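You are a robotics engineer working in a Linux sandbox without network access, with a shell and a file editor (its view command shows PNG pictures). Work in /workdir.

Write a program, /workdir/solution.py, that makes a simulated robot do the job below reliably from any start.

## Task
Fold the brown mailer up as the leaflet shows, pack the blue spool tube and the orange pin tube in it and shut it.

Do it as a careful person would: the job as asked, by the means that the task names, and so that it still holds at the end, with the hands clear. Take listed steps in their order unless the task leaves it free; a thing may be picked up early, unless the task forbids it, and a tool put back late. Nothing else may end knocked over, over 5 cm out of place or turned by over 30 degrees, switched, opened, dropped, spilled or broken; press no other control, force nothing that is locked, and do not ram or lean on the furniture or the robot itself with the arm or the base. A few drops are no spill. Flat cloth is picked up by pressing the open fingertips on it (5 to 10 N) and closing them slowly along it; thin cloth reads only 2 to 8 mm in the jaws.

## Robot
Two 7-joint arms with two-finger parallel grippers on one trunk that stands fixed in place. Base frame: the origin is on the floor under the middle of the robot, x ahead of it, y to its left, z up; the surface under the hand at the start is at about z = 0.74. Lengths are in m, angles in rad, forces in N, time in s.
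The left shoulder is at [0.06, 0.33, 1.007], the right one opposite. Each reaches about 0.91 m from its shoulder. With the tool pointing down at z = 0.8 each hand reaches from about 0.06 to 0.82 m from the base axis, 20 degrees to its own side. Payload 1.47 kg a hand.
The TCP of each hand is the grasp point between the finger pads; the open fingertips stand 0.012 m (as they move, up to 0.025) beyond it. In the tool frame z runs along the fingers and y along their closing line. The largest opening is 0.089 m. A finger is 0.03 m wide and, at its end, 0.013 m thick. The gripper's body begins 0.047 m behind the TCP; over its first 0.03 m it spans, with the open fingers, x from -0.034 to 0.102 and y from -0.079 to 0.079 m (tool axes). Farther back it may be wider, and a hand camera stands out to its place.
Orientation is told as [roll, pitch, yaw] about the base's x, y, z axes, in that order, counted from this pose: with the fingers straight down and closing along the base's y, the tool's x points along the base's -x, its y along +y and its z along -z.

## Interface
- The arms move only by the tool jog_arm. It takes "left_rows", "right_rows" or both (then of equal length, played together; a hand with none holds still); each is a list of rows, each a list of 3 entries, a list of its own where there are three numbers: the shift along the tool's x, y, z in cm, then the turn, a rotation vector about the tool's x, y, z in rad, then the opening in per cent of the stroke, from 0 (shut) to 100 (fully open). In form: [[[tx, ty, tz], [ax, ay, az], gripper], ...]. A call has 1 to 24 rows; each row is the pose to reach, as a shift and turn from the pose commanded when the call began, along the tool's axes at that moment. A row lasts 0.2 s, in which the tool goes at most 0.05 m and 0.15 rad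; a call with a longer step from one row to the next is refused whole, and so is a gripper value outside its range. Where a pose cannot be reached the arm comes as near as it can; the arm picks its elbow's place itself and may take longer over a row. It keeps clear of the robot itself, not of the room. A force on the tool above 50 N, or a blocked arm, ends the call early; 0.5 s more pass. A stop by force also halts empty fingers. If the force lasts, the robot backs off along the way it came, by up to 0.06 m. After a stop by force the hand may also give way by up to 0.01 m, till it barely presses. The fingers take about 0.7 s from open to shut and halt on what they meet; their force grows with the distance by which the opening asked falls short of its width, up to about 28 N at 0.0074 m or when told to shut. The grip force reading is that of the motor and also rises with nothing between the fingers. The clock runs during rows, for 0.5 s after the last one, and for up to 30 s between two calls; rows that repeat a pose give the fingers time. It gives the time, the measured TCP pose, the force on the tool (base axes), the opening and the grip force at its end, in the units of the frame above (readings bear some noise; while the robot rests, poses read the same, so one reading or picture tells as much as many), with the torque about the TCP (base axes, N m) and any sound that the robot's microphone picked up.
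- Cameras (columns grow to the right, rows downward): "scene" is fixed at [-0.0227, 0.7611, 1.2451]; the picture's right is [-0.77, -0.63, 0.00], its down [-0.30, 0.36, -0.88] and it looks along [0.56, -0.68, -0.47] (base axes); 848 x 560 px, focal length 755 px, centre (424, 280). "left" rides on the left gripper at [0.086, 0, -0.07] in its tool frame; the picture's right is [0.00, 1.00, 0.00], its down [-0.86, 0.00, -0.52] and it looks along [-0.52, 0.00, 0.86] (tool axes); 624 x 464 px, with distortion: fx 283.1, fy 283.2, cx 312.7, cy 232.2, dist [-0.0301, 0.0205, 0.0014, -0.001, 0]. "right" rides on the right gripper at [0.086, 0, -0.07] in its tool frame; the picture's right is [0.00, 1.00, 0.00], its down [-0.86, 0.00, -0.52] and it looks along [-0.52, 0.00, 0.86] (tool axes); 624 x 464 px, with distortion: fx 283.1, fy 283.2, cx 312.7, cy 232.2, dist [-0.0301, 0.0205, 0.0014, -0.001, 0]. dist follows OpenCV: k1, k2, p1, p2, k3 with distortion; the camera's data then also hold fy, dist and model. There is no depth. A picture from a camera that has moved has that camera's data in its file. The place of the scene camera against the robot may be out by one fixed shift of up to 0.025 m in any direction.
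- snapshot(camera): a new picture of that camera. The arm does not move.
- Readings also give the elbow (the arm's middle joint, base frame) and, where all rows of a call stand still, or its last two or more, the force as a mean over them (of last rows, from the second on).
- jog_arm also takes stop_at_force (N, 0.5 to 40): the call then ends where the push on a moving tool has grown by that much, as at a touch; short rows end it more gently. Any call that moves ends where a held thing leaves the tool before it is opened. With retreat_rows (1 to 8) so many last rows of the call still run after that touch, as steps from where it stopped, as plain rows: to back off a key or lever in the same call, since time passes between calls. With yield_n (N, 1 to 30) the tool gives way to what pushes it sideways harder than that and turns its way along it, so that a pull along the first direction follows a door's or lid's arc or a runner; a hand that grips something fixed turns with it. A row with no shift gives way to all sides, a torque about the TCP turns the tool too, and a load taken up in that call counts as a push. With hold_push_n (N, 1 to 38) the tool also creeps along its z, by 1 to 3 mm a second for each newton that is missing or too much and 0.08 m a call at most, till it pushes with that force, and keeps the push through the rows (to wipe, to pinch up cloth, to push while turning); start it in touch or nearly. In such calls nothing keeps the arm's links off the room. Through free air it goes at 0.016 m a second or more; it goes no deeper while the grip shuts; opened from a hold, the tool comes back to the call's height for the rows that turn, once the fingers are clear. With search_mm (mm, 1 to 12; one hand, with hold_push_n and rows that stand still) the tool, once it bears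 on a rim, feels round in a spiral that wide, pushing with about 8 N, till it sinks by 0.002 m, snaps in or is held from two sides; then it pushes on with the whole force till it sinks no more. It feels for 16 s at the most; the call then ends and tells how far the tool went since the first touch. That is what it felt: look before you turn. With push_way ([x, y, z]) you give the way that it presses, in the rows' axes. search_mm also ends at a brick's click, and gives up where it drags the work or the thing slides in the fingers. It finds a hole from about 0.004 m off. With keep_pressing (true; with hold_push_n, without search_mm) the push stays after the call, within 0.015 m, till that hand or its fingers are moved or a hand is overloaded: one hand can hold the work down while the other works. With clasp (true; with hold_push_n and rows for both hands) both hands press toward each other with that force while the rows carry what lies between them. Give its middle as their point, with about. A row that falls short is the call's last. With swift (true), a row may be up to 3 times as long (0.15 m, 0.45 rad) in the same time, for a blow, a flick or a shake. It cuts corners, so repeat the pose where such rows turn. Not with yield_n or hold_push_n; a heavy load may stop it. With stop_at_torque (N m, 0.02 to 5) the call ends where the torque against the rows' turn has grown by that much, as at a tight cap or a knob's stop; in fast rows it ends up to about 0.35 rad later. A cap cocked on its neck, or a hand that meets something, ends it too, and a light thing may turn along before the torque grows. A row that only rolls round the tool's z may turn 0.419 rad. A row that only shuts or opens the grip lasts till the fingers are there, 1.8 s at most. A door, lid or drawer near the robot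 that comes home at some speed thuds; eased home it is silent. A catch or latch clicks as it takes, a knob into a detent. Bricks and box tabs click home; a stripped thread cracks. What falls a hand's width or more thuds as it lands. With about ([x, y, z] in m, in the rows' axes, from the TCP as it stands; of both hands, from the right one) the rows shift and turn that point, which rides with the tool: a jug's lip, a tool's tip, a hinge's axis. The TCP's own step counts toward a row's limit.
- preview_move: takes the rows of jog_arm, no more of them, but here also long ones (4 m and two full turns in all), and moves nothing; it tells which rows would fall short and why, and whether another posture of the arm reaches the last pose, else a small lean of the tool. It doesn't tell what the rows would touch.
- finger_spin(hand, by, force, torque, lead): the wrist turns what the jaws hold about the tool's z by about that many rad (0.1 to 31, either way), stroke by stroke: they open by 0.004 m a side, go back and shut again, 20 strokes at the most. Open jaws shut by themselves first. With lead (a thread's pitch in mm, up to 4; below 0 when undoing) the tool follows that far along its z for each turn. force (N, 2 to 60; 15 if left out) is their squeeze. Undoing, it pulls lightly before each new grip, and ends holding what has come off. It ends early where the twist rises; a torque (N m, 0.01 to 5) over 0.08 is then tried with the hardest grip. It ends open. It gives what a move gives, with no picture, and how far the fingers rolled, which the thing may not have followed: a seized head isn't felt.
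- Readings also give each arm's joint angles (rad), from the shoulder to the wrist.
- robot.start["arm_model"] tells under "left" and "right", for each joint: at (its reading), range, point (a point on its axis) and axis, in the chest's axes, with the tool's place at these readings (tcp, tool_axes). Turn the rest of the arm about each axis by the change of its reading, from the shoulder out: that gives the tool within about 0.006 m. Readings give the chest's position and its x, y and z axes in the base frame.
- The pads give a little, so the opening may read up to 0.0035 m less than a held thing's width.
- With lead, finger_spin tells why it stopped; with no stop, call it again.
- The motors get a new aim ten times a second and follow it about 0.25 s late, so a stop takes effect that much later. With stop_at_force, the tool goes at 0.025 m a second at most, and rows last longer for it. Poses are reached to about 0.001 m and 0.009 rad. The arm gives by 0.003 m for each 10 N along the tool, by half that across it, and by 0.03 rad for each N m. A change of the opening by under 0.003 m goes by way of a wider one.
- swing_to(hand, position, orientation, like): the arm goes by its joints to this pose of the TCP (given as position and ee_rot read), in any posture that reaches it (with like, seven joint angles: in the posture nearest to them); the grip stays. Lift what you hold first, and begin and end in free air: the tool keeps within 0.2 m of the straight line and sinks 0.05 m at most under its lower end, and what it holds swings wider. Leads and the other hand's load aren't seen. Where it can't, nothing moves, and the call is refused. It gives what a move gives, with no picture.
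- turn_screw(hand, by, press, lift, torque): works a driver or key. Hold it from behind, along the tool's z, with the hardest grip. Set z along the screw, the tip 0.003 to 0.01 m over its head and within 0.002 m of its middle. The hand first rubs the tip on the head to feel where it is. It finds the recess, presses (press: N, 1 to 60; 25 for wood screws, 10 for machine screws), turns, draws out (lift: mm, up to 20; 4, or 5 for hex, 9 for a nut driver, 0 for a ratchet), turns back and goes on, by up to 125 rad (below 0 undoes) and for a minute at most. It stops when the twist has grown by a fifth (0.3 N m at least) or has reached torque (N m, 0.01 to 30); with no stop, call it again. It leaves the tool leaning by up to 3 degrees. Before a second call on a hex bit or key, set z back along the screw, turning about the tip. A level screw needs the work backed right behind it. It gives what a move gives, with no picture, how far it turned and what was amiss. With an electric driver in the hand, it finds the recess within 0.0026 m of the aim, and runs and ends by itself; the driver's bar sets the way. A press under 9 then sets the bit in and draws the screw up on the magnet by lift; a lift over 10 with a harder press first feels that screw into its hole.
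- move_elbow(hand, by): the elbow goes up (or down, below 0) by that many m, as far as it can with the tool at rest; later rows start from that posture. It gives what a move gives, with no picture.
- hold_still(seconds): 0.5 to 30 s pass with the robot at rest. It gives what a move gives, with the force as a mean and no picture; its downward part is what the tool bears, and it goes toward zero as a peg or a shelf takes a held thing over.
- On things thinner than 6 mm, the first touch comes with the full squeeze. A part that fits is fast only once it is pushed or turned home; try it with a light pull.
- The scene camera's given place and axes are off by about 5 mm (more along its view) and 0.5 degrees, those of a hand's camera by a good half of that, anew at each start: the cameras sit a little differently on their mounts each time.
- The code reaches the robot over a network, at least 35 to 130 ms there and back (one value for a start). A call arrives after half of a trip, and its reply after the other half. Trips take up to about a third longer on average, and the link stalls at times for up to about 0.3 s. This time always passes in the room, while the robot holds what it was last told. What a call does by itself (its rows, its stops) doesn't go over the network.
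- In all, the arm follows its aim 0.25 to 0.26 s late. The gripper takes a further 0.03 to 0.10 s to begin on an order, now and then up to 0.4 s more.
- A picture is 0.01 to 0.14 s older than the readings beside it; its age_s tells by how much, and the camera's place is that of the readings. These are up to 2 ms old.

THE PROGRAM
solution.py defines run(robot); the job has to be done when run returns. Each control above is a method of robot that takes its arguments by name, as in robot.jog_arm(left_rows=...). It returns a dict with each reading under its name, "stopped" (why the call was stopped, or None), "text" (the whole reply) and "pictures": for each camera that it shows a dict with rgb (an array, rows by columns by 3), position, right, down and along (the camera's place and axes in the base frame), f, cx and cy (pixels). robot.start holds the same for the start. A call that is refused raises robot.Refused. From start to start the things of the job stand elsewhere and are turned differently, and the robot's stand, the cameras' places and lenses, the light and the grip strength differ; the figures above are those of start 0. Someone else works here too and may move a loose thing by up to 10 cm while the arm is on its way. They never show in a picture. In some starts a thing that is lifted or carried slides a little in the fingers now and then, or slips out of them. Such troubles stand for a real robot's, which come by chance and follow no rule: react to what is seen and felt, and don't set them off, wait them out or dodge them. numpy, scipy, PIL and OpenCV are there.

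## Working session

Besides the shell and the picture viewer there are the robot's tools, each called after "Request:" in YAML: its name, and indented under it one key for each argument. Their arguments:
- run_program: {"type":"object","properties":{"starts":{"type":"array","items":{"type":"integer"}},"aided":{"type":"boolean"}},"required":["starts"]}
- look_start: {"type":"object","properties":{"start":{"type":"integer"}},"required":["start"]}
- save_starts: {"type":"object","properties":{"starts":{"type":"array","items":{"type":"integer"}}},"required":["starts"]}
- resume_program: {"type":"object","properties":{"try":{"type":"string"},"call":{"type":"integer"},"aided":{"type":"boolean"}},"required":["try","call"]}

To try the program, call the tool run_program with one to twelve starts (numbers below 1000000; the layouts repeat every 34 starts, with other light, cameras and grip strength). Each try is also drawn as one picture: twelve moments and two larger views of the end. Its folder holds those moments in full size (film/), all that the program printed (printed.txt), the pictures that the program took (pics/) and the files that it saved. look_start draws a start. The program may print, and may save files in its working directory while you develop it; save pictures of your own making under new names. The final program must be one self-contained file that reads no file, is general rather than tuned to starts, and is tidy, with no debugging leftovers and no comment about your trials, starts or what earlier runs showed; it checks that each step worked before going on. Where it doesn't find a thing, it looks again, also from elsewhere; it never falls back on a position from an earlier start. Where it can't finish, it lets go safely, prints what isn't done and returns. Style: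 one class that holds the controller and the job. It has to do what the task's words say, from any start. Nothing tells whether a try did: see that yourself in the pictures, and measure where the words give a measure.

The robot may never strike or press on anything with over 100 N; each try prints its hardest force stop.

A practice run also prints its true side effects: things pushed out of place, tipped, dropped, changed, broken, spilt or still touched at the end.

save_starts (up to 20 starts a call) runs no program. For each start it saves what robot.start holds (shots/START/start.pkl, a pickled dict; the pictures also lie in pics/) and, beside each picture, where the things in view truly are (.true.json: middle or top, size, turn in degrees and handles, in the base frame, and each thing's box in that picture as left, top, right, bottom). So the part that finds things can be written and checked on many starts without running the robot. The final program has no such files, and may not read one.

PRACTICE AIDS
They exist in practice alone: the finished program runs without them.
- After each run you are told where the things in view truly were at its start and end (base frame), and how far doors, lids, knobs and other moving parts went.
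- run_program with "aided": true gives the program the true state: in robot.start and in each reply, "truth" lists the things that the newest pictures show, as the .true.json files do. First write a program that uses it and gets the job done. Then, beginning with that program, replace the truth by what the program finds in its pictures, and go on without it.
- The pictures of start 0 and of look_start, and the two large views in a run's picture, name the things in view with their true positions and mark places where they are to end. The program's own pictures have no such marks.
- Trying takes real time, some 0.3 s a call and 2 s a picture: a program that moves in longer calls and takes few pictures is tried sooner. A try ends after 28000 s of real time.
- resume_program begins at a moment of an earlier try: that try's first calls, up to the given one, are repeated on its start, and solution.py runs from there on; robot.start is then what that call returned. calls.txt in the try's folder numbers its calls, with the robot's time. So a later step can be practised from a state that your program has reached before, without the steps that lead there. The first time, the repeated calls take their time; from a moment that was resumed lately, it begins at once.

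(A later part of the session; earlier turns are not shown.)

```bash
cd /workdir && cat src/e_lay.py
```

```text
    # Finding the things and laying them out

    def survey(self):
        """Find the blank, calibrate the cameras on it from two sides, and map the table."""
        slack = np.r_[30, 30, 15, np.full(16, 0.3)]
        for ahead in (470, 560, 420):
            self.mounts, self.mounts_known = 0 * self.mounts, np.diag(MOUNT_SLACK.ravel() ** -2)
            self.bring({"left": pose((-200, ahead, 300), (0, 10), -90), "right": pose((200, ahead, 300), (0, 10), 270)})
            overview = [self.view(camera) for camera in CAMERAS]
            state = self.search(overview, np.r_[0, 580, 0, 0 * self.state[3:]], (420, 240, 180), (30, 30, 15))
            first = self.fit(overview, state, slack, True)
            x, y = np.clip(first.state[:2], (-120, 480), (120, 600))
            self.bring({"left": pose((x - 150, y, 220), spin=90), "right": pose((x + 150, y, 220), spin=90)})
            views = [self.view(camera) for camera in CAMERAS]
            second = self.fit(views, first.state, slack, True)
            if min(first.share, second.share) > 0.75:
                break
        else:
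            raise Unfinished("no flat blank is to be seen")
        self.state = second.state
        for view in overview:
            self.aim(view)
        self.map_table(overview + views, views[:2])

    def map_table(self, views, facing_robot):
        """Find the table's edge and ends, what of it is clear, and the place for folding."""
        xs, ys = GRID[0, :, 0], GRID[:, 0, 1]
        near = cells_showing(facing_robot, *TABLE_TINT)[:, abs(xs) < 450]
        self.edge = np.median(ys[near.argmax(0)[near.any(0)]]) - CELL / 2
        table = cells_showing(views, *TABLE_TINT)
        self.sides = xs[table[(ys > self.edge) & (ys < self.edge + 250)].mean(0) > 0.3][[0, -1]]
        self.clear = table | cells_showing(views, 0, 0) & grown(mailer_footprint(self.state), 10, 10)
        for tube in (BLUE, ORANGE):
            self.tubes[tube.name] = place = self.find_tube(tube, views)
            self.clear |= grown(footprint(tube_points(tube, place)), 25, 25)
        self.clear = cv2.morphologyEx(self.clear, cv2.MORPH_CLOSE, np.ones((7, 7), np.uint8))
        self.clear[ys < self.edge] = 0
        blocked = (ys > self.edge + 280) & (self.clear[:, abs(xs + 40) < 75].mean(1) < 0.8)
        self.home = vec(-40, max(self.edge + 40, min(self.edge + 78, ys[blocked].min() - 275, 412)), 0)
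        self.stand = vec(-40, max(445, self.home[1]), 0)
        self.foot = self.find_foot()
        if self.first_foot is None:
            self.first_foot = self.foot

    def find_foot(self):
        """The ends of the longest straight stretch at which the clear table ends behind the blank."""
        xs, ys = GRID[0, :, 0], GRID[:, 0, 1]
        beyond = ys > self.edge + 250
        points = np.c_[xs, ys[beyond][self.clear[beyond].argmin(0)] - CELL / 2]
        points = points[abs(xs - self.flap_corners(self.state).mean(0)[0]) < 300]
        runs = [points[abs((points - a) @ turn_z(bearing(b - a))[:2, 1]) < CELL] for a, b in zip(points, points[30:])]
        run = max(runs, key=len)
        return np.c_[run[[0, -1], 0], np.polyval(np.polyfit(*run.T, 1), run[[0, -1], 0])]

    @staticmethod
    def flap_corners(place):
        return (corners((-62, 62), (258,), (0,)) @ turn_z(place[2]).T)[:, :2] + place[:2]

    def against_foot(self, points):
        """Points in the room, as how far they lie along the foot from its left end and how far behind it."""
        return (points - self.foot[0]) @ turn_z(bearing(self.foot[1] - self.foot[0]))[:2, :2]

    def askew(self):
        return bearing(self.foot[1] - self.foot[0]) - self.state[2]

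    def sunk(self):
        """How far the blank's flap runs in under what stands behind it."""
        along, depth = self.against_foot(self.flap_corners(self.state)).T
        return depth[(0 < along) & (along < self.against_foot(self.foot[1])[0])].max(initial=-100)

    def wedged(self):
        return self.sunk() > 10

    def lever(self):
        """The side (1 for the right) on which a wedged blank is levered, and how much of the foot lies on that side."""
        middle = self.against_foot(self.flap_corners(self.state)).mean(0)[0]
        extents = {-1: middle, 1: self.against_foot(self.foot[1])[0] - middle}

        def merit(sign):
            spot = self.state[:2] + turn_z(self.state[2])[:2, :2] @ (HOOK * (sign, 1))
            far = np.linalg.norm(spot - shoulder(HANDS[sign < 0]))
            return min(extents[sign], 230) - max(0, far - 720) + 3 * sign * self.askew()

        sign = max(extents, key=merit)
        return sign, extents[sign]

    def levered(self, angles):
        """Where a wedged blank lies when levered to these angles: it turns about its flap, then about the other wing."""
        sign, along = self.lever()[0], bearing(self.foot[1] - self.foot[0])
        pivot, places = vec(0, 258 - max(self.sunk(), 25), 0), []
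        for yaw in along - sign * vec(*angles):
            place = np.r_[self.state[:2], yaw] + (turn_z(self.state[2]) - turn_z(yaw)) @ pivot
            wing = place[:2] + turn_z(yaw)[:2, :2] @ (WING_CORNER * (-sign, 1))
            places.append(place - max(0, self.against_foot(wing)[1]) * turn_z(along)[:, 1])
        return np.array(places)

    def next_stroke(self, place):
        """Where one stroke takes the blank: first toward the table's edge, then round its middle."""
        def middle(p):
            return p[:2] + 55 * vec(-sin(p[2]), cos(p[2]))

        shift, swivel = middle(self.home) - middle(place), np.clip(-place[2], -45, 45)
        if shift[1] < -25 and (abs(swivel) > 8 or abs(shift[0]) > 40):
            shift[0] = swivel = 0
        goal = np.r_[middle(place) + shift / max(1, np.linalg.norm(shift) / 130), place[2] + swivel]
        return np.r_[2 * goal[:2] - middle(goal), goal[2]]

    def needed_room(self):
        """The cells that the blank sweeps on its way home, and that the hands need round it there."""
        cells = footprint(corners((-330, 330), (self.home[1] - self.stand[1] - 110, 135), (0,)) + self.stand)
        place = self.state[:3]
        for index in range(7):
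            goal = self.levered([FREEING_TURN + 5])[0] if index == 0 and self.wedged() else self.next_stroke(place)
            for between in np.linspace(place, goal, 8):
                cells |= mailer_footprint(np.r_[between, self.state[3:]])
            place = goal
        return cells

    def in_the_way(self, tube):
        place = self.tubes[tube.name]
        return (grown(footprint(tube_points(tube, place)), 20, 20) & self.needed_room()).any()

    def parking_place(self, tube):
        """The nearest place where a tube, pointing ahead, is out of the way and easy to reach."""
        bad = grown(self.needed_room(), 50, tube.length / 2 + 35) | grown(1 - self.clear, 60, tube.length / 2 + 25)
        if tube.hand == "right":
            bad |= GRID[..., 0] > self.sides[1] - 105
        distance = np.linalg.norm(GRID[..., :2] - shoulder(tube.hand), axis=2)
        cost = np.linalg.norm(GRID[..., :2] - self.tubes[tube.name][:2], axis=2)
        cost += 2 * np.maximum(0, self.edge + 130 - GRID[..., 1])
        cost[(bad > 0) | (distance > 670) | (distance < 340) | (GRID[..., 0] * shoulder(tube.hand)[0] < 0)] = np.inf
        if np.isinf(cost.min()):
            raise Unfinished(f"there is no room to put the {tube.name} aside")
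        return GRID[np.unravel_index(cost.argmin(), cost.shape)]

    def park(self, tube):
        """Move a tube that lies in the way, or too far off for an upright hand."""
        def done():
            return not self.in_the_way(tube) and np.linalg.norm(self.tubes[tube.name][:2] - shoulder(tube.hand)) < 690

        def step():
            goal = self.parking_place(tube)
            held = self.pick(tube, by_ends=False)
            pitch = np.degrees(np.arcsin(tcp(held)[1][2, 0]))
            down = pose((goal[0], goal[1], held[2] + 1), (0, -pitch), 90, held[6])
            self.swing(tube.hand, raised(down, 55))
            self.set_down(tube, [raised(down, 15)], down, 50)
            self.jog({tube.hand: [raised(self.aimed[tube.hand], 110)]})

        def check():
            self.tubes[tube.name] = self.find_tube(tube, [self.view(tube.hand)])

        self.achieve(f"the {tube.name} is in the way", done, step, check, 7)

    def lever_finger(self, place, behind=0):
        """The room pose of the finger that hooks behind the other hand's side panel, when the blank lies at place."""
        sign = 1 if self.side == "left" else -1
        far = np.linalg.norm(place[:2] + turn_z(place[2])[:2, :2] @ (HOOK * (sign, 1)) - shoulder(self.worker))
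        p = touching((HOOK[0], HOOK[1] + behind, 0), UP, (min(0, (700 - far) / 3.2), -2), 90)
        return carried(p if sign > 0 else mirrored(p), place[:2], place[2])

    def pry(self):
        """Lever a wedged blank out: one hand holds back what has caught it, the other draws a side panel away."""
        sign, extent = self.lever()
        self.side = HANDS[sign < 0]
        short = np.clip(5 - self.against_foot(self.first_foot.mean(0))[1], 0, 30)
        stop = pose((-max(35, extent - 200), -short, 24), (36, -12), 105)
        stop = carried(stop if sign > 0 else mirrored(stop), self.foot[int(sign > 0)], bearing(self.foot[1] - self.foot[0]))
        above = moved(self.in_mailer(self.lever_finger(self.state)), -70, -short, 110)
        self.bring({self.worker: self.in_room(above), self.helper: moved(stop, 0, -20, 90)})
        self.jog({self.helper: [moved(stop, y=-20), stop]}, speed=15, hold=1)
        self.track([self.view(self.worker), self.view("scene")])
        on, behind = self.lever_finger(self.state), self.lever_finger(self.state, 13)
        self.jog({self.worker: [raised(on, 40), raised(behind, 10)]}, hold=1)
        self.jog({self.worker: [raised(behind, -9)] * 2 + [raised(on, -9)]}, speed=6)
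        way = self.levered(np.arange(sign * self.askew(), 80, 0.2))
        index = max(0, len(way) - 220) if self.sunk() > 38 else 0
        if index > 25:
            self.jog({self.worker: [raised(self.lever_finger(place), -9) for place in way[index::-25][::-1]]},
                     speed=50, turn_rate=8.5)
            self.state[:3] = way[index - 25]
        self.draw_out(way, index, stop)
        self.jog({hand: [moved(self.measured(hand), 0, y, 0), moved(self.measured(hand), 0, y, 20)]
                  for hand, y in ((self.worker, 3), (self.helper, -5))}, speed=10)
        self.back_off(self.helper, self.worker)

    def draw_out(self, way, index, stop):
        """Lever a hooked blank on along a way of places with a bounded pull, until it is out or the finger slips.

        What has caught the blank drifts along its own foot meanwhile, and both hands follow it.
        """
        along = turn_z(bearing(self.foot[1] - self.foot[0]))[:, 0]
        seen_at, depth = np.zeros(3), 9
        for _ in range(500):
            finger = self.measured(self.worker)
            if np.linalg.norm(finger[:3] - seen_at) > 9:
                seen_at = finger[:3]
                self.track([self.view(self.worker), self.view("scene")])
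                planned = way[abs(way[:, 2] - self.state[2]).argmin()]
                drift = along * (along[:2] @ (self.flap_corners(self.state) - self.flap_corners(planned)).mean(0))
                turned = bearing(self.in_mailer(self.measured(self.helper))[:2] - WING_CORNER * (-1, 1))
                if abs(self.in_mailer(finger)[1] - HOOK[1]) > 11 or turned > FREEING_TURN:
                    return
            _, pull, push = self.force(self.worker) @ turn_z(self.state[2])
            index += int(np.clip(0.7 * (np.interp(turned, (22, 30, 42), (26, 18, 15)) - pull), -4, 6))
            if index >= len(way):
                return
            depth = np.clip(depth + 0.45 * (15 - push), 7, 36)
            goal = np.r_[self.lever_finger(way[max(0, index)] + drift)[:3] - depth * UP, self.lever_finger(self.state)[3:]]
            back = np.clip(0.8 * (stop[:3] + drift - self.measured(self.helper)[:3]), -8, 8)
            self.jog({self.worker: [goal], self.helper: [moved(self.aimed[self.helper], *back)]}, speed=10, hold=3)

    def drag(self):
        """Slide the flat blank one stroke toward home, under a finger of each hand."""
        start = self.state[:3].copy()
        goal = self.next_stroke(start)
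        goal += np.clip(0.2 * (goal - start), (-12, -12, -5), (12, 12, 5))
        spots = [(x * k, y) for x, y in ((120, 0), (180, 0), (50, 0), (55, -80), (108, -76), (55, 80), (108, 78),
                                         (45, 160), (100, 165)) for k in (-1, 1)]

        def ends(spot):
            return np.array([place[:2] + turn_z(place[2])[:2, :2] @ spot for place in (start, goal)])

        def merit(pair):
            left, right = map(ends, pair)
            far = max(np.linalg.norm(way - shoulder(hand), axis=1).max() for hand, way in zip(HANDS, (left, right)))
            near = min(left[:, 1].min(), right[:, 1].min())
            return (min((right - left)[:, 0].min(), 235) - 4 * max(0, max(self.edge + 30, 380) - near)
                    - max(0, far - 660) - 0.1 * abs(ends(np.mean(pair, 0) - (0, 20)) - (start[:2], goal[:2])).max()
                    - 0.05 * np.linalg.norm(np.subtract(*pair)))

        ways = {}
        for hand, spot in zip(HANDS, max(((a, b) for a in spots for b in spots), key=merit)):
            lean = reaching_lean(hand, ends(spot)[0])
            way = [carried(pose((*spot, 3)), place[:2], place[2]) for place in np.linspace(start, goal, 5)]
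            ways[hand] = [touching(p[:3], UP, lean, 90 + p[5] - (start[2] + goal[2]) / 2) for p in way]
        self.bring({hand: raised(way[0], 110) for hand, way in ways.items()})
        self.jog({hand: [raised(way[0], 12)] for hand, way in ways.items()}, hold=1)
        self.jog({hand: [raised(way[0], -6)] for hand, way in ways.items()}, speed=6, hold=1)
        self.jog({hand: [raised(p, -6) for p in way[1:]] for hand, way in ways.items()}, speed=12, turn_rate=3.5, hold=1)
        self.jog({hand: [raised(way[-1], 15), raised(way[-1], 140)] for hand, way in ways.items()})
        self.state[:3] = start + 0.82 * (goal - start)

    def bring(self, poses):
        """Take both hands to room poses side by side, first the one that moves away from the other."""
        order = HANDS if poses["left"][0] < self.aimed["left"][0] else HANDS[::-1]
        for hand in order:
            self.swing(hand, poses[hand])

    def at_home(self, leeway=1):
        return (abs(self.state[:3] - self.home) < leeway * vec(10, 5, 2)).all()

    def lay_out(self):
        """Put the tubes aside and the blank square to the table's edge, with its front wall over it."""
        def step():
            for tube in (BLUE, ORANGE):
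                self.park(tube)
            if self.wedged():
                self.survey()
                self.pry()
                self.survey()
            else:
                self.drag()

        def check():
            views = [self.view(camera) for camera in CAMERAS]
            try:
                self.track(views, calibrate=True)
            except Setback:
                self.survey()

        for tube in (BLUE, ORANGE):
            self.park(tube)
        self.achieve("the blank does not slide into place", self.at_home, step, check, 12)
        self.look(*HANDS, calibrate=True)

    # Handling the tubes

    def find_tube(self, tube, views, perched=False):
        """The place of a tube, from these views or else from further ones."""
        sign = np.sign(shoulder(tube.hand)[0])
        for x, y in ((300, 480), (150, 620), (350, 620), (50, 480), (None, None)):
            place = self.tube_in(views, tube, perched)
            if place is not None:
                return place
            if x:
                self.jog({tube.hand: [raised(self.aimed[tube.hand], max(0, 260 - self.aimed[tube.hand][2]))]})
                self.swing(tube.hand, pose((sign * x, y, 290), (0, 0), 90 + 180 * sign))
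                views = [self.view(camera) for camera in CAMERAS]
        raise Unfinished(f"the {tube.name} is not to be seen")

    def grip(self, tube, by_ends, gap, back=0):
        """The room pose that takes a tube by its sides or its ends, drawn back by so much along the fingers."""
        place, easy = self.tubes[tube.name], 53 if tube.hand == "left" else 127
        lean = reaching_lean(tube.hand, place)
        spin = easy + wrap(place[2] + 90 * by_ends - easy, 180)
        axes = tool_axes(lean, spin)
        height = max(10, 6 + FINGER * abs(axes[2, 0]) + (gap / 2 + 7) * abs(axes[2, 1]))
        return pose(np.r_[place[:2], 13] + axes[:, 2] * ((height - 13) / axes[2, 2] - back), lean, spin, gap)

    def elbow_room(self, tube, by_ends):
        """How far the mailer stays from the hand that would take a tube."""
        edges = on_panels(panel_frames(self.state), MODEL.edge_panel, MODEL.edge)
        return min(clearance(self.grip(tube, by_ends, OPEN, back), edges[edges[:, 2] > 10]) for back in (0, 50, 100))

    def pick(self, tube, by_ends):
        """Take a tube from the table by its sides or its ends, and lift it. Gives the pose of the grip."""
        hand, width, wide = (tube.hand, tube.length, OPEN) if by_ends else (tube.hand, TUBE_WIDTH, 55)

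        def above(distance):
            return self.grip(tube, by_ends, wide, distance)

        for distance in (120, 55, 55, 55):
            before = self.tubes[tube.name]
            if distance > 100 or np.linalg.norm((above(distance) - self.aimed[hand])[:6]) > 90:
                self.swing(hand, above(120))
            self.jog({hand: [above(distance)]}, hold=1)
            self.tubes[tube.name] = self.find_tube(tube, [self.view(hand)])
            if self.fold("back") > 60 and self.elbow_room(tube, by_ends) < 5:
                raise Setback("the box is in the way")
            if distance < 100 and np.linalg.norm(self.tubes[tube.name][:2] - before[:2]) < 6:
                break
        self.jog({hand: [above(26)]}, hold=1)
        self.jog({hand: [above(0)]}, stop_at_force=8)
        self.jog({hand: [self.grip(tube, by_ends, width - 8)]}, speed=4, hold=4)
        if abs(self.gap(hand) - width) > 4:
            raise Setback("the grip missed")
        held = self.aimed[hand]
        self.jog({hand: [raised(held, 65)]}, speed=20)
        return held

    def carry(self, tube, way, speed):
        """Take a held tube along a way of room poses."""
        self.jog({tube.hand: way}, speed=speed, hold=1)
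        if self.gap(tube.hand) < way[-1][6] + 3:
            raise Setback("the tube slipped out")

    def set_down(self, tube, way, down, gap):
        """Lower a held tube along a way of room poses until it is down, and open to gap."""
        hand = tube.hand
        self.carry(tube, way, 20)
        if self.touch(hand, down, 10) > 15:
            raise Setback("something is under the tube")
        self.jog({hand: [opened(self.aimed[hand], gap)]}, hold=3)

    def in_box(self, tube):
        """Points on a tube's edges, in the mailer's frame."""
        return (tube_points(tube, self.tubes[tube.name]) - np.r_[self.state[:2], 0]) @ turn_z(self.state[2])

    def inside(self, tube):
        return (abs(self.in_box(tube).mean(0)[:2]) < (95, 58)).all()

    def berth(self, tube):
        """The y at which a tube is to lie across the box: the blue one behind, the orange one before it."""
        return 11 if tube is BLUE else np.clip(self.in_box(BLUE)[:, 1].min() - 22, -27, -22)

    def stowed(self, tube):
        """Whether a tube leaves room for the lid, its wings and its flap, and for the tube that is to follow."""
        points = self.in_box(tube)
        front = -13 if tube is BLUE and not self.inside(ORANGE) else -43
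        return ((-73, front, -20) < points).all() and (points < (73, 58, 58)).all()

    def lay_in(self, tube):
        """Carry a tube from the table into the box."""
        gap, y = self.pick(tube, by_ends=tube is ORANGE)[6], self.berth(tube)
        self.track([self.view(self.helper), self.view("scene")])
        if tube is BLUE:
            lean, spin, wide = (0, -24), 0, 33
            way = [(-245, 15, 80), (-165, -8, 100), (0, -17, 100), (0, -7, 70), (0, 6, 40), (0, y, 27)]
        else:
            lean, spin, wide = (0, -4), -90, OPEN
            way = [(-245, 5, 80), (-185, -22, 95), (0, y - 4, 95), (0, y - 3, 70), (0, y, 28), (0, y, 14)]
        way = [self.in_room(pose(point, lean, spin, gap)) for point in way]
        self.swing(tube.hand, way[0])
        self.carry(tube, way[1:3], 40)
        self.set_down(tube, way[3:5], way[5], wide)
        self.jog({tube.hand: [opened(p, wide) for p in way[3:1:-1]]}, speed=20)
        self.move(pose((-190, -40, 150), (0, 0), spin, wide))

    def make_room(self, tube):
        """Slide the box away from a tube that lies too close to it to be taken."""
        x = self.tubes[tube.name][0]
        self.side = "left" if x < self.stand[0] else "right"
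        self.hold_front()
        try:
            self.slide_to(vec(x + 250 * np.sign(self.stand[0] - x), self.stand[1], 0))
        finally:
            self.release_front()

    def work_in_box(self, x, *points):
        """Steady the box and bring the hand of the side on which x lies. Gives points as that hand has them."""
        self.side = "left" if x < 0 else "right"
        self.steady_box(pose((92, -36, 63), (28, -8), 0))
        self.reach(pose((-190, -30, 150), (-8, 0), -75))
        return [p * (1 if x < 0 else -1, 1, 1) for p in points]

    def leave_box(self):
        self.move(raised(self.pose_of(self.worker), 80), speed=20)
        self.move(pose((-190, -30, 150), (-8, 0), -75), [raised(self.pose_of(self.helper), 40), pose((200, -40, 150))])

    def topple(self, tube):
        """Sweep a finger over the walls, to tip in a tube that stands upright or leans on one of them."""
        points = self.in_box(tube)
        high, foot = points[points[:, 2] > 60], points[points[:, 2].argsort()[:4]].mean(0)
        outmost = high[abs(high[:, 0]).argmax(), 0]
        high, = self.work_in_box(outmost if abs(outmost) > 80 else foot[0], high)
        first = high[high[:, 0] < high[:, 0].min() + 30].mean(0)
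        y = np.clip(first[1], -36, 25)
        start = pose((high[:, 0].min() - 28, y, 66), (-10, -np.clip(0.55 * (y + 26), 0, 30)), -75)
        self.move([raised(start, 75), start], hold=1)
        self.move(moved(start, np.clip(first[0] + 20, -52, 20) - start[0]), speed=8, hold=1)
        self.leave_box()

    def settle(self, tube):
        """Slide a tube that lies amiss in the box toward its berth, under a finger near one of its ends."""
        def finger(x, y, z):
            lean = np.interp(x, (-68, -48), (16, -6)), -np.clip(0.55 * (y + 26), 0, 30)
            return touching((x, y, z), UP, lean, -75)

        axis = self.in_box(tube).reshape(5, 4, 3).mean(1)
        spots = axis[1::2][axis[1::2, 0].argsort()]
        goals = corners((-tube.length / 4, tube.length / 4), (self.berth(tube),), (16,))
        index = (np.linalg.norm((goals - spots)[:, :2], axis=1) - 2 * spots[:, 2]).argmax()
        if abs(spots[1, 1] - spots[0, 1]) > spots[1, 0] - spots[0, 0]:
            index = abs(goals - spots)[:, 1].argmin()
            goals[index, 0] = axis[2, 0] - 50 * np.sign(axis[2, 0])
        spot, goal = self.work_in_box(spots[index, 0] + goals[index, 0], spots[index], goals[index])
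        x, y = np.clip(spot[:2], (-66, -29), (15, 28))
        self.move([finger(-55, y, 130), finger(x, y, 105), finger(x, y, 78)], hold=1)
        self.touch(self.worker, self.in_room(finger(x, y, 22)), 5)
        self.bear_down(self.helper, 18)
        self.bear_down(self.worker, 8)
        end = np.clip((x, y) + 1.15 * (goal - spot)[:2], (-66, -31), (15, 28))
        self.move(self.pose_of(self.worker) + finger(*end, 0) - finger(x, y, 0), speed=4, hold=2)
        self.leave_box()

    def pack(self, *tubes):
        """Get tubes into the box from wherever they lie."""
        def step():
            tube = max((tube for tube in tubes if not self.stowed(tube)),
                       key=lambda tube: (self.inside(tube), tube is ORANGE))
            self.side = tube.hand
            if self.inside(tube):
                (self.topple if self.in_box(tube)[:, 2].max() > 74 else self.settle)(tube)
            elif self.elbow_room(tube, by_ends=tube is ORANGE) < 15:
                self.make_room(tube)
            else:
                self.lay_in(tube)

        def check():
            views = self.look(*HANDS)
            above = pose((-88, -25, 154), (-25, 0), 0, OPEN)
            self.move(above, mirrored(above), hold=1)
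            views += [self.view(hand) for hand in HANDS]
            self.move(self.outlook, mirrored(self.outlook))
            for tube in tubes:
                self.tubes[tube.name] = self.find_tube(tube, views, perched=True)

        self.achieve(f"the {tubes[-1].name} does not lie in the box", lambda: all(map(self.stowed, tubes)), step, check, 12)
```

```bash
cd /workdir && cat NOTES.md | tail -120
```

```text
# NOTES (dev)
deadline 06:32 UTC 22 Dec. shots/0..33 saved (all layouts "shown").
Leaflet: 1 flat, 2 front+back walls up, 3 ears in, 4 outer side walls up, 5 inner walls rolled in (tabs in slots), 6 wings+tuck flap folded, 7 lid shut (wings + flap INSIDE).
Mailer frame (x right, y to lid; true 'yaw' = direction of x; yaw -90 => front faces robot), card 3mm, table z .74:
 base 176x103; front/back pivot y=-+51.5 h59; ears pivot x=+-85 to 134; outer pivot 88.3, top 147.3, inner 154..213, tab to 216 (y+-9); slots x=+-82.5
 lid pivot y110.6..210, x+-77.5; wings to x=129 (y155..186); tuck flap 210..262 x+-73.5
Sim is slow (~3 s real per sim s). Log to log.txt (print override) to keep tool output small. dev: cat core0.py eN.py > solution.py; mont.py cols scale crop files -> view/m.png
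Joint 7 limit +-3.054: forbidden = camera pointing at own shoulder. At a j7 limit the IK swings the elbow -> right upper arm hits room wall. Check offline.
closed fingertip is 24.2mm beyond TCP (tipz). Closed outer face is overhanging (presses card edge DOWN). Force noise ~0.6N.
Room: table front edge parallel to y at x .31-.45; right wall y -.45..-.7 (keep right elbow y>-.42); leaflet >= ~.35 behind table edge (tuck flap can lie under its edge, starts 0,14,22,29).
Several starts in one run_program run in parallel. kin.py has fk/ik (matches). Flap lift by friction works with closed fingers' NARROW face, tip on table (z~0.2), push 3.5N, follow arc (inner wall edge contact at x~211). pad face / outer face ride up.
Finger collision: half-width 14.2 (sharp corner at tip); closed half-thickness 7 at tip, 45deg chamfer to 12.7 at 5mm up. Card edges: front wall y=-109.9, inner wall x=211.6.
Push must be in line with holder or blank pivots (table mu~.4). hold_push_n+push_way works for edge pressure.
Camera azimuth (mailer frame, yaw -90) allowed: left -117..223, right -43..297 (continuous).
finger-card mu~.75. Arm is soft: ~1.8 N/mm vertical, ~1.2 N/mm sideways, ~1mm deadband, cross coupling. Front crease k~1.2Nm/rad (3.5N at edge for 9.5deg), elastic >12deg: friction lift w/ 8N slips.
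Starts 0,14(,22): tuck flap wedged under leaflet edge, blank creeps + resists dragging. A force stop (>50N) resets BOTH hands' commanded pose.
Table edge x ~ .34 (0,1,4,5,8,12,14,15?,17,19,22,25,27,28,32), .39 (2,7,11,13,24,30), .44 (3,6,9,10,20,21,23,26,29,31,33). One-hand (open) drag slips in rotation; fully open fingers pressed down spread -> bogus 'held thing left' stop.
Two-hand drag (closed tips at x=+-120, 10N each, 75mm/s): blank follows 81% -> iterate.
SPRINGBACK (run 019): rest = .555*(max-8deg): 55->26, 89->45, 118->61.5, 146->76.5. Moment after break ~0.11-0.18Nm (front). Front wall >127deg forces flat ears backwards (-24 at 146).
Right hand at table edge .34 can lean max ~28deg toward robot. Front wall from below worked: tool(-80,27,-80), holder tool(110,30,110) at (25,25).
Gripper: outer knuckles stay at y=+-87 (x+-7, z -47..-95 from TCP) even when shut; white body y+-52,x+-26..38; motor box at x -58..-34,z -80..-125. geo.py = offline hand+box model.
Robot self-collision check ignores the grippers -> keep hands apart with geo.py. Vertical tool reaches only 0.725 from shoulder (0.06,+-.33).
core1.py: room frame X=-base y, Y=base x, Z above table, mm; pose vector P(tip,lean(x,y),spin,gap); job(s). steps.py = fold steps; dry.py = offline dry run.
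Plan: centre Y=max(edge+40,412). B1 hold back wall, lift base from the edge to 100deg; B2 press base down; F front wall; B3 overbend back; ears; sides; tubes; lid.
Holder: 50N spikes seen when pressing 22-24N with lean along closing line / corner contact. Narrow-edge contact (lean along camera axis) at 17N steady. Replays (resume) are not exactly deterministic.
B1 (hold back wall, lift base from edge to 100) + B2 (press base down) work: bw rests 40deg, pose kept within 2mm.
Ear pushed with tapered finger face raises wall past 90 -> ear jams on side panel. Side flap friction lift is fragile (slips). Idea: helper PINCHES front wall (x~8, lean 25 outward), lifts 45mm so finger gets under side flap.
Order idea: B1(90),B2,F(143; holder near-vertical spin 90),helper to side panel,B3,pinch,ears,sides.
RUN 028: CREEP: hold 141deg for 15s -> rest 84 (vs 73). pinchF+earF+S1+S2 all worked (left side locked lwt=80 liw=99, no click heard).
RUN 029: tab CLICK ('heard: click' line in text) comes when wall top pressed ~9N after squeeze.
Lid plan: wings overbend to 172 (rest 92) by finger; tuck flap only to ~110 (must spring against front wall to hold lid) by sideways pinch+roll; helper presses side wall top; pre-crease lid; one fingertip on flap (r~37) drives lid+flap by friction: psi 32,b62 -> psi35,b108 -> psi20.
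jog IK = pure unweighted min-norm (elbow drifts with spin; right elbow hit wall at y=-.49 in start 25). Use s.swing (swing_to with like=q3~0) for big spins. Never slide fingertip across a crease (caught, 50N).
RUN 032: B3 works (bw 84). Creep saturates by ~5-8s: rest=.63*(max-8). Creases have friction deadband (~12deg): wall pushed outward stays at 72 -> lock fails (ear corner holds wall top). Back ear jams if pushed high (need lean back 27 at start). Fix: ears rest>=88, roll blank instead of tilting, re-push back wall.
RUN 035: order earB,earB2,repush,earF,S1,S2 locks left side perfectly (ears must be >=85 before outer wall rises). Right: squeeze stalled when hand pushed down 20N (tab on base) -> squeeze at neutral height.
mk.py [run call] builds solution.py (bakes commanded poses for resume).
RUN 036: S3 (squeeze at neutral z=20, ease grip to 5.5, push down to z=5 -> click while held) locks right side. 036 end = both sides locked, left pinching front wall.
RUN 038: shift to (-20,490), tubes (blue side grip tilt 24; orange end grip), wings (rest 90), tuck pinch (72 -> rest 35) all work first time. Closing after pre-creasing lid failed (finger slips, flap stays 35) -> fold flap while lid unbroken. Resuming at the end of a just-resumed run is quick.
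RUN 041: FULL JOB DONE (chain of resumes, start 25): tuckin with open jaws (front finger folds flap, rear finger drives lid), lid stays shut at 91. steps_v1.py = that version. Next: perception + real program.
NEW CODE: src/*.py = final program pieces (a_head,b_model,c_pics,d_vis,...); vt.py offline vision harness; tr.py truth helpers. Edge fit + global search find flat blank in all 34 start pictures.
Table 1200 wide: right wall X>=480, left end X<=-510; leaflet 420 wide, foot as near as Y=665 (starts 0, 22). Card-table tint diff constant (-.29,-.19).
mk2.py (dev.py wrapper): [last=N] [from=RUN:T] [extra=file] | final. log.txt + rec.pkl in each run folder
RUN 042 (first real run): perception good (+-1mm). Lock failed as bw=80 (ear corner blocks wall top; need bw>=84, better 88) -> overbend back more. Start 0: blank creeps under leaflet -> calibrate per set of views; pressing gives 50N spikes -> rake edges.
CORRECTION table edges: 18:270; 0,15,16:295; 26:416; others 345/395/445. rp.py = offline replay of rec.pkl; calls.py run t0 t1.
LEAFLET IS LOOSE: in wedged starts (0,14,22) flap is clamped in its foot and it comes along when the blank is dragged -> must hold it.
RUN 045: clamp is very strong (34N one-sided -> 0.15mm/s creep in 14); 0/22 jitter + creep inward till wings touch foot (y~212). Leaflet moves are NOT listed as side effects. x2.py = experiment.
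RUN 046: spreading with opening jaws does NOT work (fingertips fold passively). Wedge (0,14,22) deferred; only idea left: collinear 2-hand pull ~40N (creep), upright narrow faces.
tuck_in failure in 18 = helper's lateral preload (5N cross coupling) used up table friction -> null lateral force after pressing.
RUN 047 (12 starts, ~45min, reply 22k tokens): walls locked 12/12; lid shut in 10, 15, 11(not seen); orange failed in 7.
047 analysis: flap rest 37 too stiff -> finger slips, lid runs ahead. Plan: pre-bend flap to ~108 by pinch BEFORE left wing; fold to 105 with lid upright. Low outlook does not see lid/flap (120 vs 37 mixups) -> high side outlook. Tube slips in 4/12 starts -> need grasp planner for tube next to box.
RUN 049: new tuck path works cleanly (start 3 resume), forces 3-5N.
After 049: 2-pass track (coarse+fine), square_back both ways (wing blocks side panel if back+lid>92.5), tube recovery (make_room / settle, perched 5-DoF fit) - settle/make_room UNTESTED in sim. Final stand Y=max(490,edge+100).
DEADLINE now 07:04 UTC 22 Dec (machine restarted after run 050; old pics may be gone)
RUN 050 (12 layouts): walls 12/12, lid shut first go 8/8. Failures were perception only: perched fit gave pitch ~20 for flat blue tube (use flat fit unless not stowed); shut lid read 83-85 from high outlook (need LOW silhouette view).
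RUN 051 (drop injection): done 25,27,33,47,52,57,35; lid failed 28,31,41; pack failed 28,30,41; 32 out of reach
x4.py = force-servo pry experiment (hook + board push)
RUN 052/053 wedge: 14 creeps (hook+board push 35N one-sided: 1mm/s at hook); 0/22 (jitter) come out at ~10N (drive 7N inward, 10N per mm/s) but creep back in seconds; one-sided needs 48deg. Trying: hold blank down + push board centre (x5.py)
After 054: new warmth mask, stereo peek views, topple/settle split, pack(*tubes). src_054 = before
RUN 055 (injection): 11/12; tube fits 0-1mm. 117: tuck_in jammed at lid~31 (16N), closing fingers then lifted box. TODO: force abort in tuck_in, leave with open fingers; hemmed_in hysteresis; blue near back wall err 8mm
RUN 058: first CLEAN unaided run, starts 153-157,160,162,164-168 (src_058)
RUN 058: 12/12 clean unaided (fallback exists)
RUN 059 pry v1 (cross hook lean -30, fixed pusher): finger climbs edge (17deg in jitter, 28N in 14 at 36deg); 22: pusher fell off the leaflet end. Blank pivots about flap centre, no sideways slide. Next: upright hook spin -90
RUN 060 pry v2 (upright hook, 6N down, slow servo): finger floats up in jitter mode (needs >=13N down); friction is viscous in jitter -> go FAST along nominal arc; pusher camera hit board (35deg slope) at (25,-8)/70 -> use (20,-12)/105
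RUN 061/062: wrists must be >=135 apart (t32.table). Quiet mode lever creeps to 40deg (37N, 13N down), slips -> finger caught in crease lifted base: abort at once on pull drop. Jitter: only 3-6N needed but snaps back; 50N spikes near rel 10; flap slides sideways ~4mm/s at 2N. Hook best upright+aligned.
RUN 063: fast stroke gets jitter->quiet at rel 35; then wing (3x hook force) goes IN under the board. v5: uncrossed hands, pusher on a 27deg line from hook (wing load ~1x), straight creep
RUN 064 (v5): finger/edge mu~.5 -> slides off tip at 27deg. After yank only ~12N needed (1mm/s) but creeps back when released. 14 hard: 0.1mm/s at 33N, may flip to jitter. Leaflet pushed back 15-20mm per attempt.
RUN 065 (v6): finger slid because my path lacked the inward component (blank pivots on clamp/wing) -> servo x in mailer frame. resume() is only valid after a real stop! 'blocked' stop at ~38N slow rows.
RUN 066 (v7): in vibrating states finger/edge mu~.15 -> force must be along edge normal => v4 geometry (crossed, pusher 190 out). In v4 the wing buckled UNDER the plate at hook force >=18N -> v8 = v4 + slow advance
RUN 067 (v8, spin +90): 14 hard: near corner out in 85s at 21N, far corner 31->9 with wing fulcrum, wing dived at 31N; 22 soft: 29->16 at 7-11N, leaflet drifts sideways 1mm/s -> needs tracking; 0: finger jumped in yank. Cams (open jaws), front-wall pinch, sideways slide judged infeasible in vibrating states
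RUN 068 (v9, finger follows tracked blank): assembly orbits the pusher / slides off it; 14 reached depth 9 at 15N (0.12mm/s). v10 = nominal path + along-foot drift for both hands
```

```bash
cd /workdir && cat src/a_head.py
```

```text
"""Fold a roll-end mailer from its flat blank, pack two tubes in it and shut it.

Lengths are in mm and angles in degrees. The room frame has X to the robot's right, Y ahead
and Z up from the table top. The mailer frame lies in the middle of the mailer's floor, with
y toward the lid. A hand pose is the vector (tip x, y, z, lean x, lean y, spin, gap): the place
of the finger tips, how the hand leans from upright, the bearing of its camera and its opening.
"""
import re
from types import SimpleNamespace

import cv2
import numpy as np
from scipy.linalg import block_diag
from scipy.optimize import least_squares
from scipy.spatial import ConvexHull
from scipy.spatial.transform import Rotation

HANDS = ("left", "right")
CAMERAS = HANDS + ("scene",)
TO_ROOM = np.array([[0.0, -1, 0], [1, 0, 0], [0, 0, 1]])
TOOL_DOWN = np.diag([-1.0, 1, -1])
TABLE = np.array([0, 0, 0.74])
UP = np.array([0.0, 0, 1])
OPEN = 88.8
FINGER = 14.2
HALF = 1.5
HOOK = np.array([162, 63])
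FREEING_TURN = 53
WING_CORNER = np.array([129, 186])
LID_HINGE = np.array([26, 51.5, 60.6])
MOUNT_SLACK = np.array([[3, 3, 3, 0.3, 0.3, 0.3]] * 2 + [[12, 12, 12, 0.5, 0.5, 0.5]])
CELL = 5
GRID = np.stack(np.meshgrid(np.arange(-850, 850, CELL), np.arange(200, 1050, CELL), [0.0]), -1)[:, :, 0]
TABLE_TINT = (-0.29, -0.19)

TUBE_WIDTH = 26
BLUE = SimpleNamespace(name="blue spool tube", length=110, hand="left", hue=-1, least=(0.85, 0.85))
ORANGE = SimpleNamespace(name="orange pin tube", length=82, hand="right", hue=1, least=(0.52, 0.27))

SHOULDERS = {"left": np.array([0.06, 0.33, 1.007]), "right": np.array([0.06, -0.33, 1.007])}
LINKS = np.array([[0, 0, 0], [0, 0, 0], [0, 0, 0.293], [0.0525, 0, 0], [-0.0775, 0, 0.3425],
                  [0, 0, 0], [-0.076, 0, 0.097]])
FLANGE = 0.1498
JOINT_LOW = np.array([-3.054, -2.024, -3.054, -0.052, -3.054, -1.658, -3.054])
JOINT_HIGH = np.array([3.054, 2.059, 3.054, 3.159, 3.054, 3.106, 3.054])


class Setback(Exception):
    """A step went wrong and may be tried again."""


class Unfinished(Exception):
    """The job cannot go on."""


def vec(*values):
    return np.array(values, float)


def sin(angle):
    return np.sin(np.radians(angle))


def cos(angle):
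    return np.cos(np.radians(angle))


def bearing(v):
    return np.degrees(np.arctan2(v[1], v[0]))


def wrap(angle, period=360):
    return (angle + period / 2) % period - period / 2


def turn_x(angle):
    c, s = cos(angle), sin(angle)
    return np.array([[1, 0, 0], [0, c, -s], [0, s, c]])


def turn_y(angle):
    c, s = cos(angle), sin(angle)
    return np.array([[c, 0, s], [0, 1, 0], [-s, 0, c]])


def turn_z(angle):
    c, s = cos(angle), sin(angle)
    return np.array([[c, -s, 0], [s, c, 0], [0, 0, 1]])


def turn(rotation_vector):
    return Rotation.from_rotvec(rotation_vector, degrees=True).as_matrix()


def to_room(point):
    return TO_ROOM @ (np.asarray(point) - TABLE) * 1000


def corners(xs, ys, zs):
    return np.array([(x, y, z) for x in xs for y in ys for z in zs], float)


# Hand poses

def tip_length(gap):
    """How far the finger tips stand beyond the TCP at this opening."""
    return 55 * np.sqrt(1 - ((gap / 2 - 8.94) / 55) ** 2) - 30.04


def tool_axes(lean, spin):
    return turn((-lean[1], lean[0], 0)) @ turn_z(spin - 180) @ TOOL_DOWN


def pose(point, lean=(0, 0), spin=0, gap=0, contact=(0, 0, 0)):
    """The pose that brings contact (in tool axes, from between the finger tips) to point."""
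    return np.r_[vec(*point) - tool_axes(lean, spin) @ vec(*contact), lean, spin, gap]


def pose_from_axes(tip, axes, gap, near_spin):
    back = -axes[:, 2]
    off = max(np.hypot(back[0], back[1]), 1e-9)
    lean = back[:2] / off * bearing((back[2], off))
    spin = bearing(turn((lean[1], -lean[0], 0)) @ axes[:, 0])
    return np.r_[tip, lean, near_spin + wrap(spin - near_spin), gap]


def touching(point, normal, lean, spin):
    """The pose with the shut finger tips against the plane through point."""
    x, y, z = tool_axes(lean, spin).T @ normal
    depth = FINGER * abs(x) + max(7 * abs(y), 12.7 * abs(y) + 5 * z)
    return pose(vec(*point) + depth * normal, lean, spin)


def tcp(p):
    axes = tool_axes(p[3:5], p[5])
    return p[:3] - axes[:, 2] * tip_length(p[6]), axes


def moved(p, x=0, y=0, z=0):
    return p + vec(x, y, z, 0, 0, 0, 0)


def raised(p, z):
    return moved(p, z=z)


def opened(p, gap):
    return np.r_[p[:6], gap]


def carried(p, origin, yaw):
    """The pose p of a frame that lies at origin and is turned by yaw."""
    axes = turn_z(yaw)
    return np.r_[np.r_[origin, 0] + axes @ p[:3], axes[:2, :2] @ p[3:5], p[5] + yaw, p[6]]


def mirrored(p):
    return vec(-p[0], p[1], p[2], -p[3], p[4], 180 - p[5], p[6])


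def mirrored_in_y(p):
    return vec(p[0], -p[1], p[2], p[3], -p[4], 360 - p[5], p[6])


def hook(hinge, length, angle, depth, bite=0, x=35, lean=27):
    """The narrow side of the fingers under the end of a panel that points at the robot.

    The panel is hinged at y = hinge and stands at angle; the finger tips reach depth past its end.
    """
    axes = turn_x(-angle)
    end = vec(x, hinge, HALF) + axes @ vec(0, bite - length, -HALF)
    way = vec(0, -sin(lean), cos(lean)) if angle < 90 - lean else -axes[:, 1]
    return pose(end - depth * way, (0, -lean), 270, contact=(-FINGER, 0, 0))


def shoulder(hand):
    return to_room(SHOULDERS[hand])[:2]


def reaching_lean(hand, point):
    """Upright where the arm reaches so, else leaning toward its shoulder."""
    way = shoulder(hand) - point[:2]
    distance = np.linalg.norm(way)
    return way / distance * np.clip((distance - 680) / 4.2, 0, 35)


def hand_shapes(p):
    """Convex hulls that cover a hand at pose p, as arrays of corners."""
    place, axes = tcp(p)
    half, tip = p[6] / 2, tip_length(p[6])
    shapes = [corners((-36, 36), (-54, 54), (-47, -150)), corners((-60, -30), (-24, 24), (-78, -127)),
              corners((36, 106), (-16, 16), (-72, -128))]
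    for side in (vec(1, 1, 1), vec(1, -1, 1)):
        shapes.append(corners((-15, 15), (half, half + 13), (tip, tip - 38)) * side)
        shapes.append(np.r_[corners((-15, 15), (half + 2, half + 13), (tip - 14,)),
                            corners((-15, 15), (half + 2, half + 36), (tip - 62,)),
                            corners((-15, 15), (14, 50), (-60,))] * side)
        shapes.append(corners((-8, 8), (50, 88), (-47, -95)) * side)
    return [shape @ axes.T + place for shape in shapes]


def clearance(p, points):
    """How far the points stay from a hand at pose p; below zero where they are inside it."""
    hulls = (ConvexHull(shape).equations for shape in hand_shapes(p))
    return min((points @ planes[:, :3].T + planes[:, 3]).max(1).min() for planes in hulls)


# Arm kinematics, in the robot's own base frame (m, rad)

def forward(hand, joints):
    """The TCP, the tool's axes, and a point on and the direction of each joint's axis."""
    sign = -1 if hand == "left" else 1
    place, axes, points, hinges = SHOULDERS[hand], np.eye(3), [], []
    for index, (link, angle) in enumerate(zip(LINKS, np.degrees(joints))):
        place = place + axes @ link
        points.append(place)
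        hinges.append(axes[:, 1] if index % 2 else axes[:, 2] * sign)
        axes = axes @ (turn_y(angle) if index % 2 else turn_z(sign * angle))
    return place + axes[:, 2] * FLANGE, axes * vec(-1, -1, 1), np.array(points), np.array(hinges)


def posture(hand, p):
    """Joint angles with the elbow upright for a room pose, and by how many mm they miss it."""
    place, axes = tcp(p)
    place, axes = TO_ROOM.T @ place / 1000 + TABLE, TO_ROOM.T @ axes
    sign = 1 if hand == "left" else -1
    way = bearing(TO_ROOM @ (place - SHOULDERS[hand]))
    joints = vec(sign * np.radians(way - 90), 0, 0, 2, 0, 1, sign * np.radians(p[5] - way))
    for _ in range(60):
        tip, tool, points, hinges = forward(hand, joints)
        error = np.r_[place - tip, 0.3 * Rotation.from_matrix(axes @ tool.T).as_rotvec()]
        jacobian = np.r_[np.cross(hinges, tip - points).T, 0.3 * hinges.T]
        inverse = jacobian.T @ np.linalg.inv(jacobian @ jacobian.T + 1e-5 * np.eye(6))
        step = inverse @ error - 0.3 * joints[2] * (np.eye(7) - inverse @ jacobian)[:, 2]
        joints = np.clip(joints + step / max(1, abs(step).max() / 0.3), JOINT_LOW, JOINT_HIGH)
        if abs(step).max() < 2e-4:
            break
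    return joints, 1000 * np.linalg.norm(error)
```

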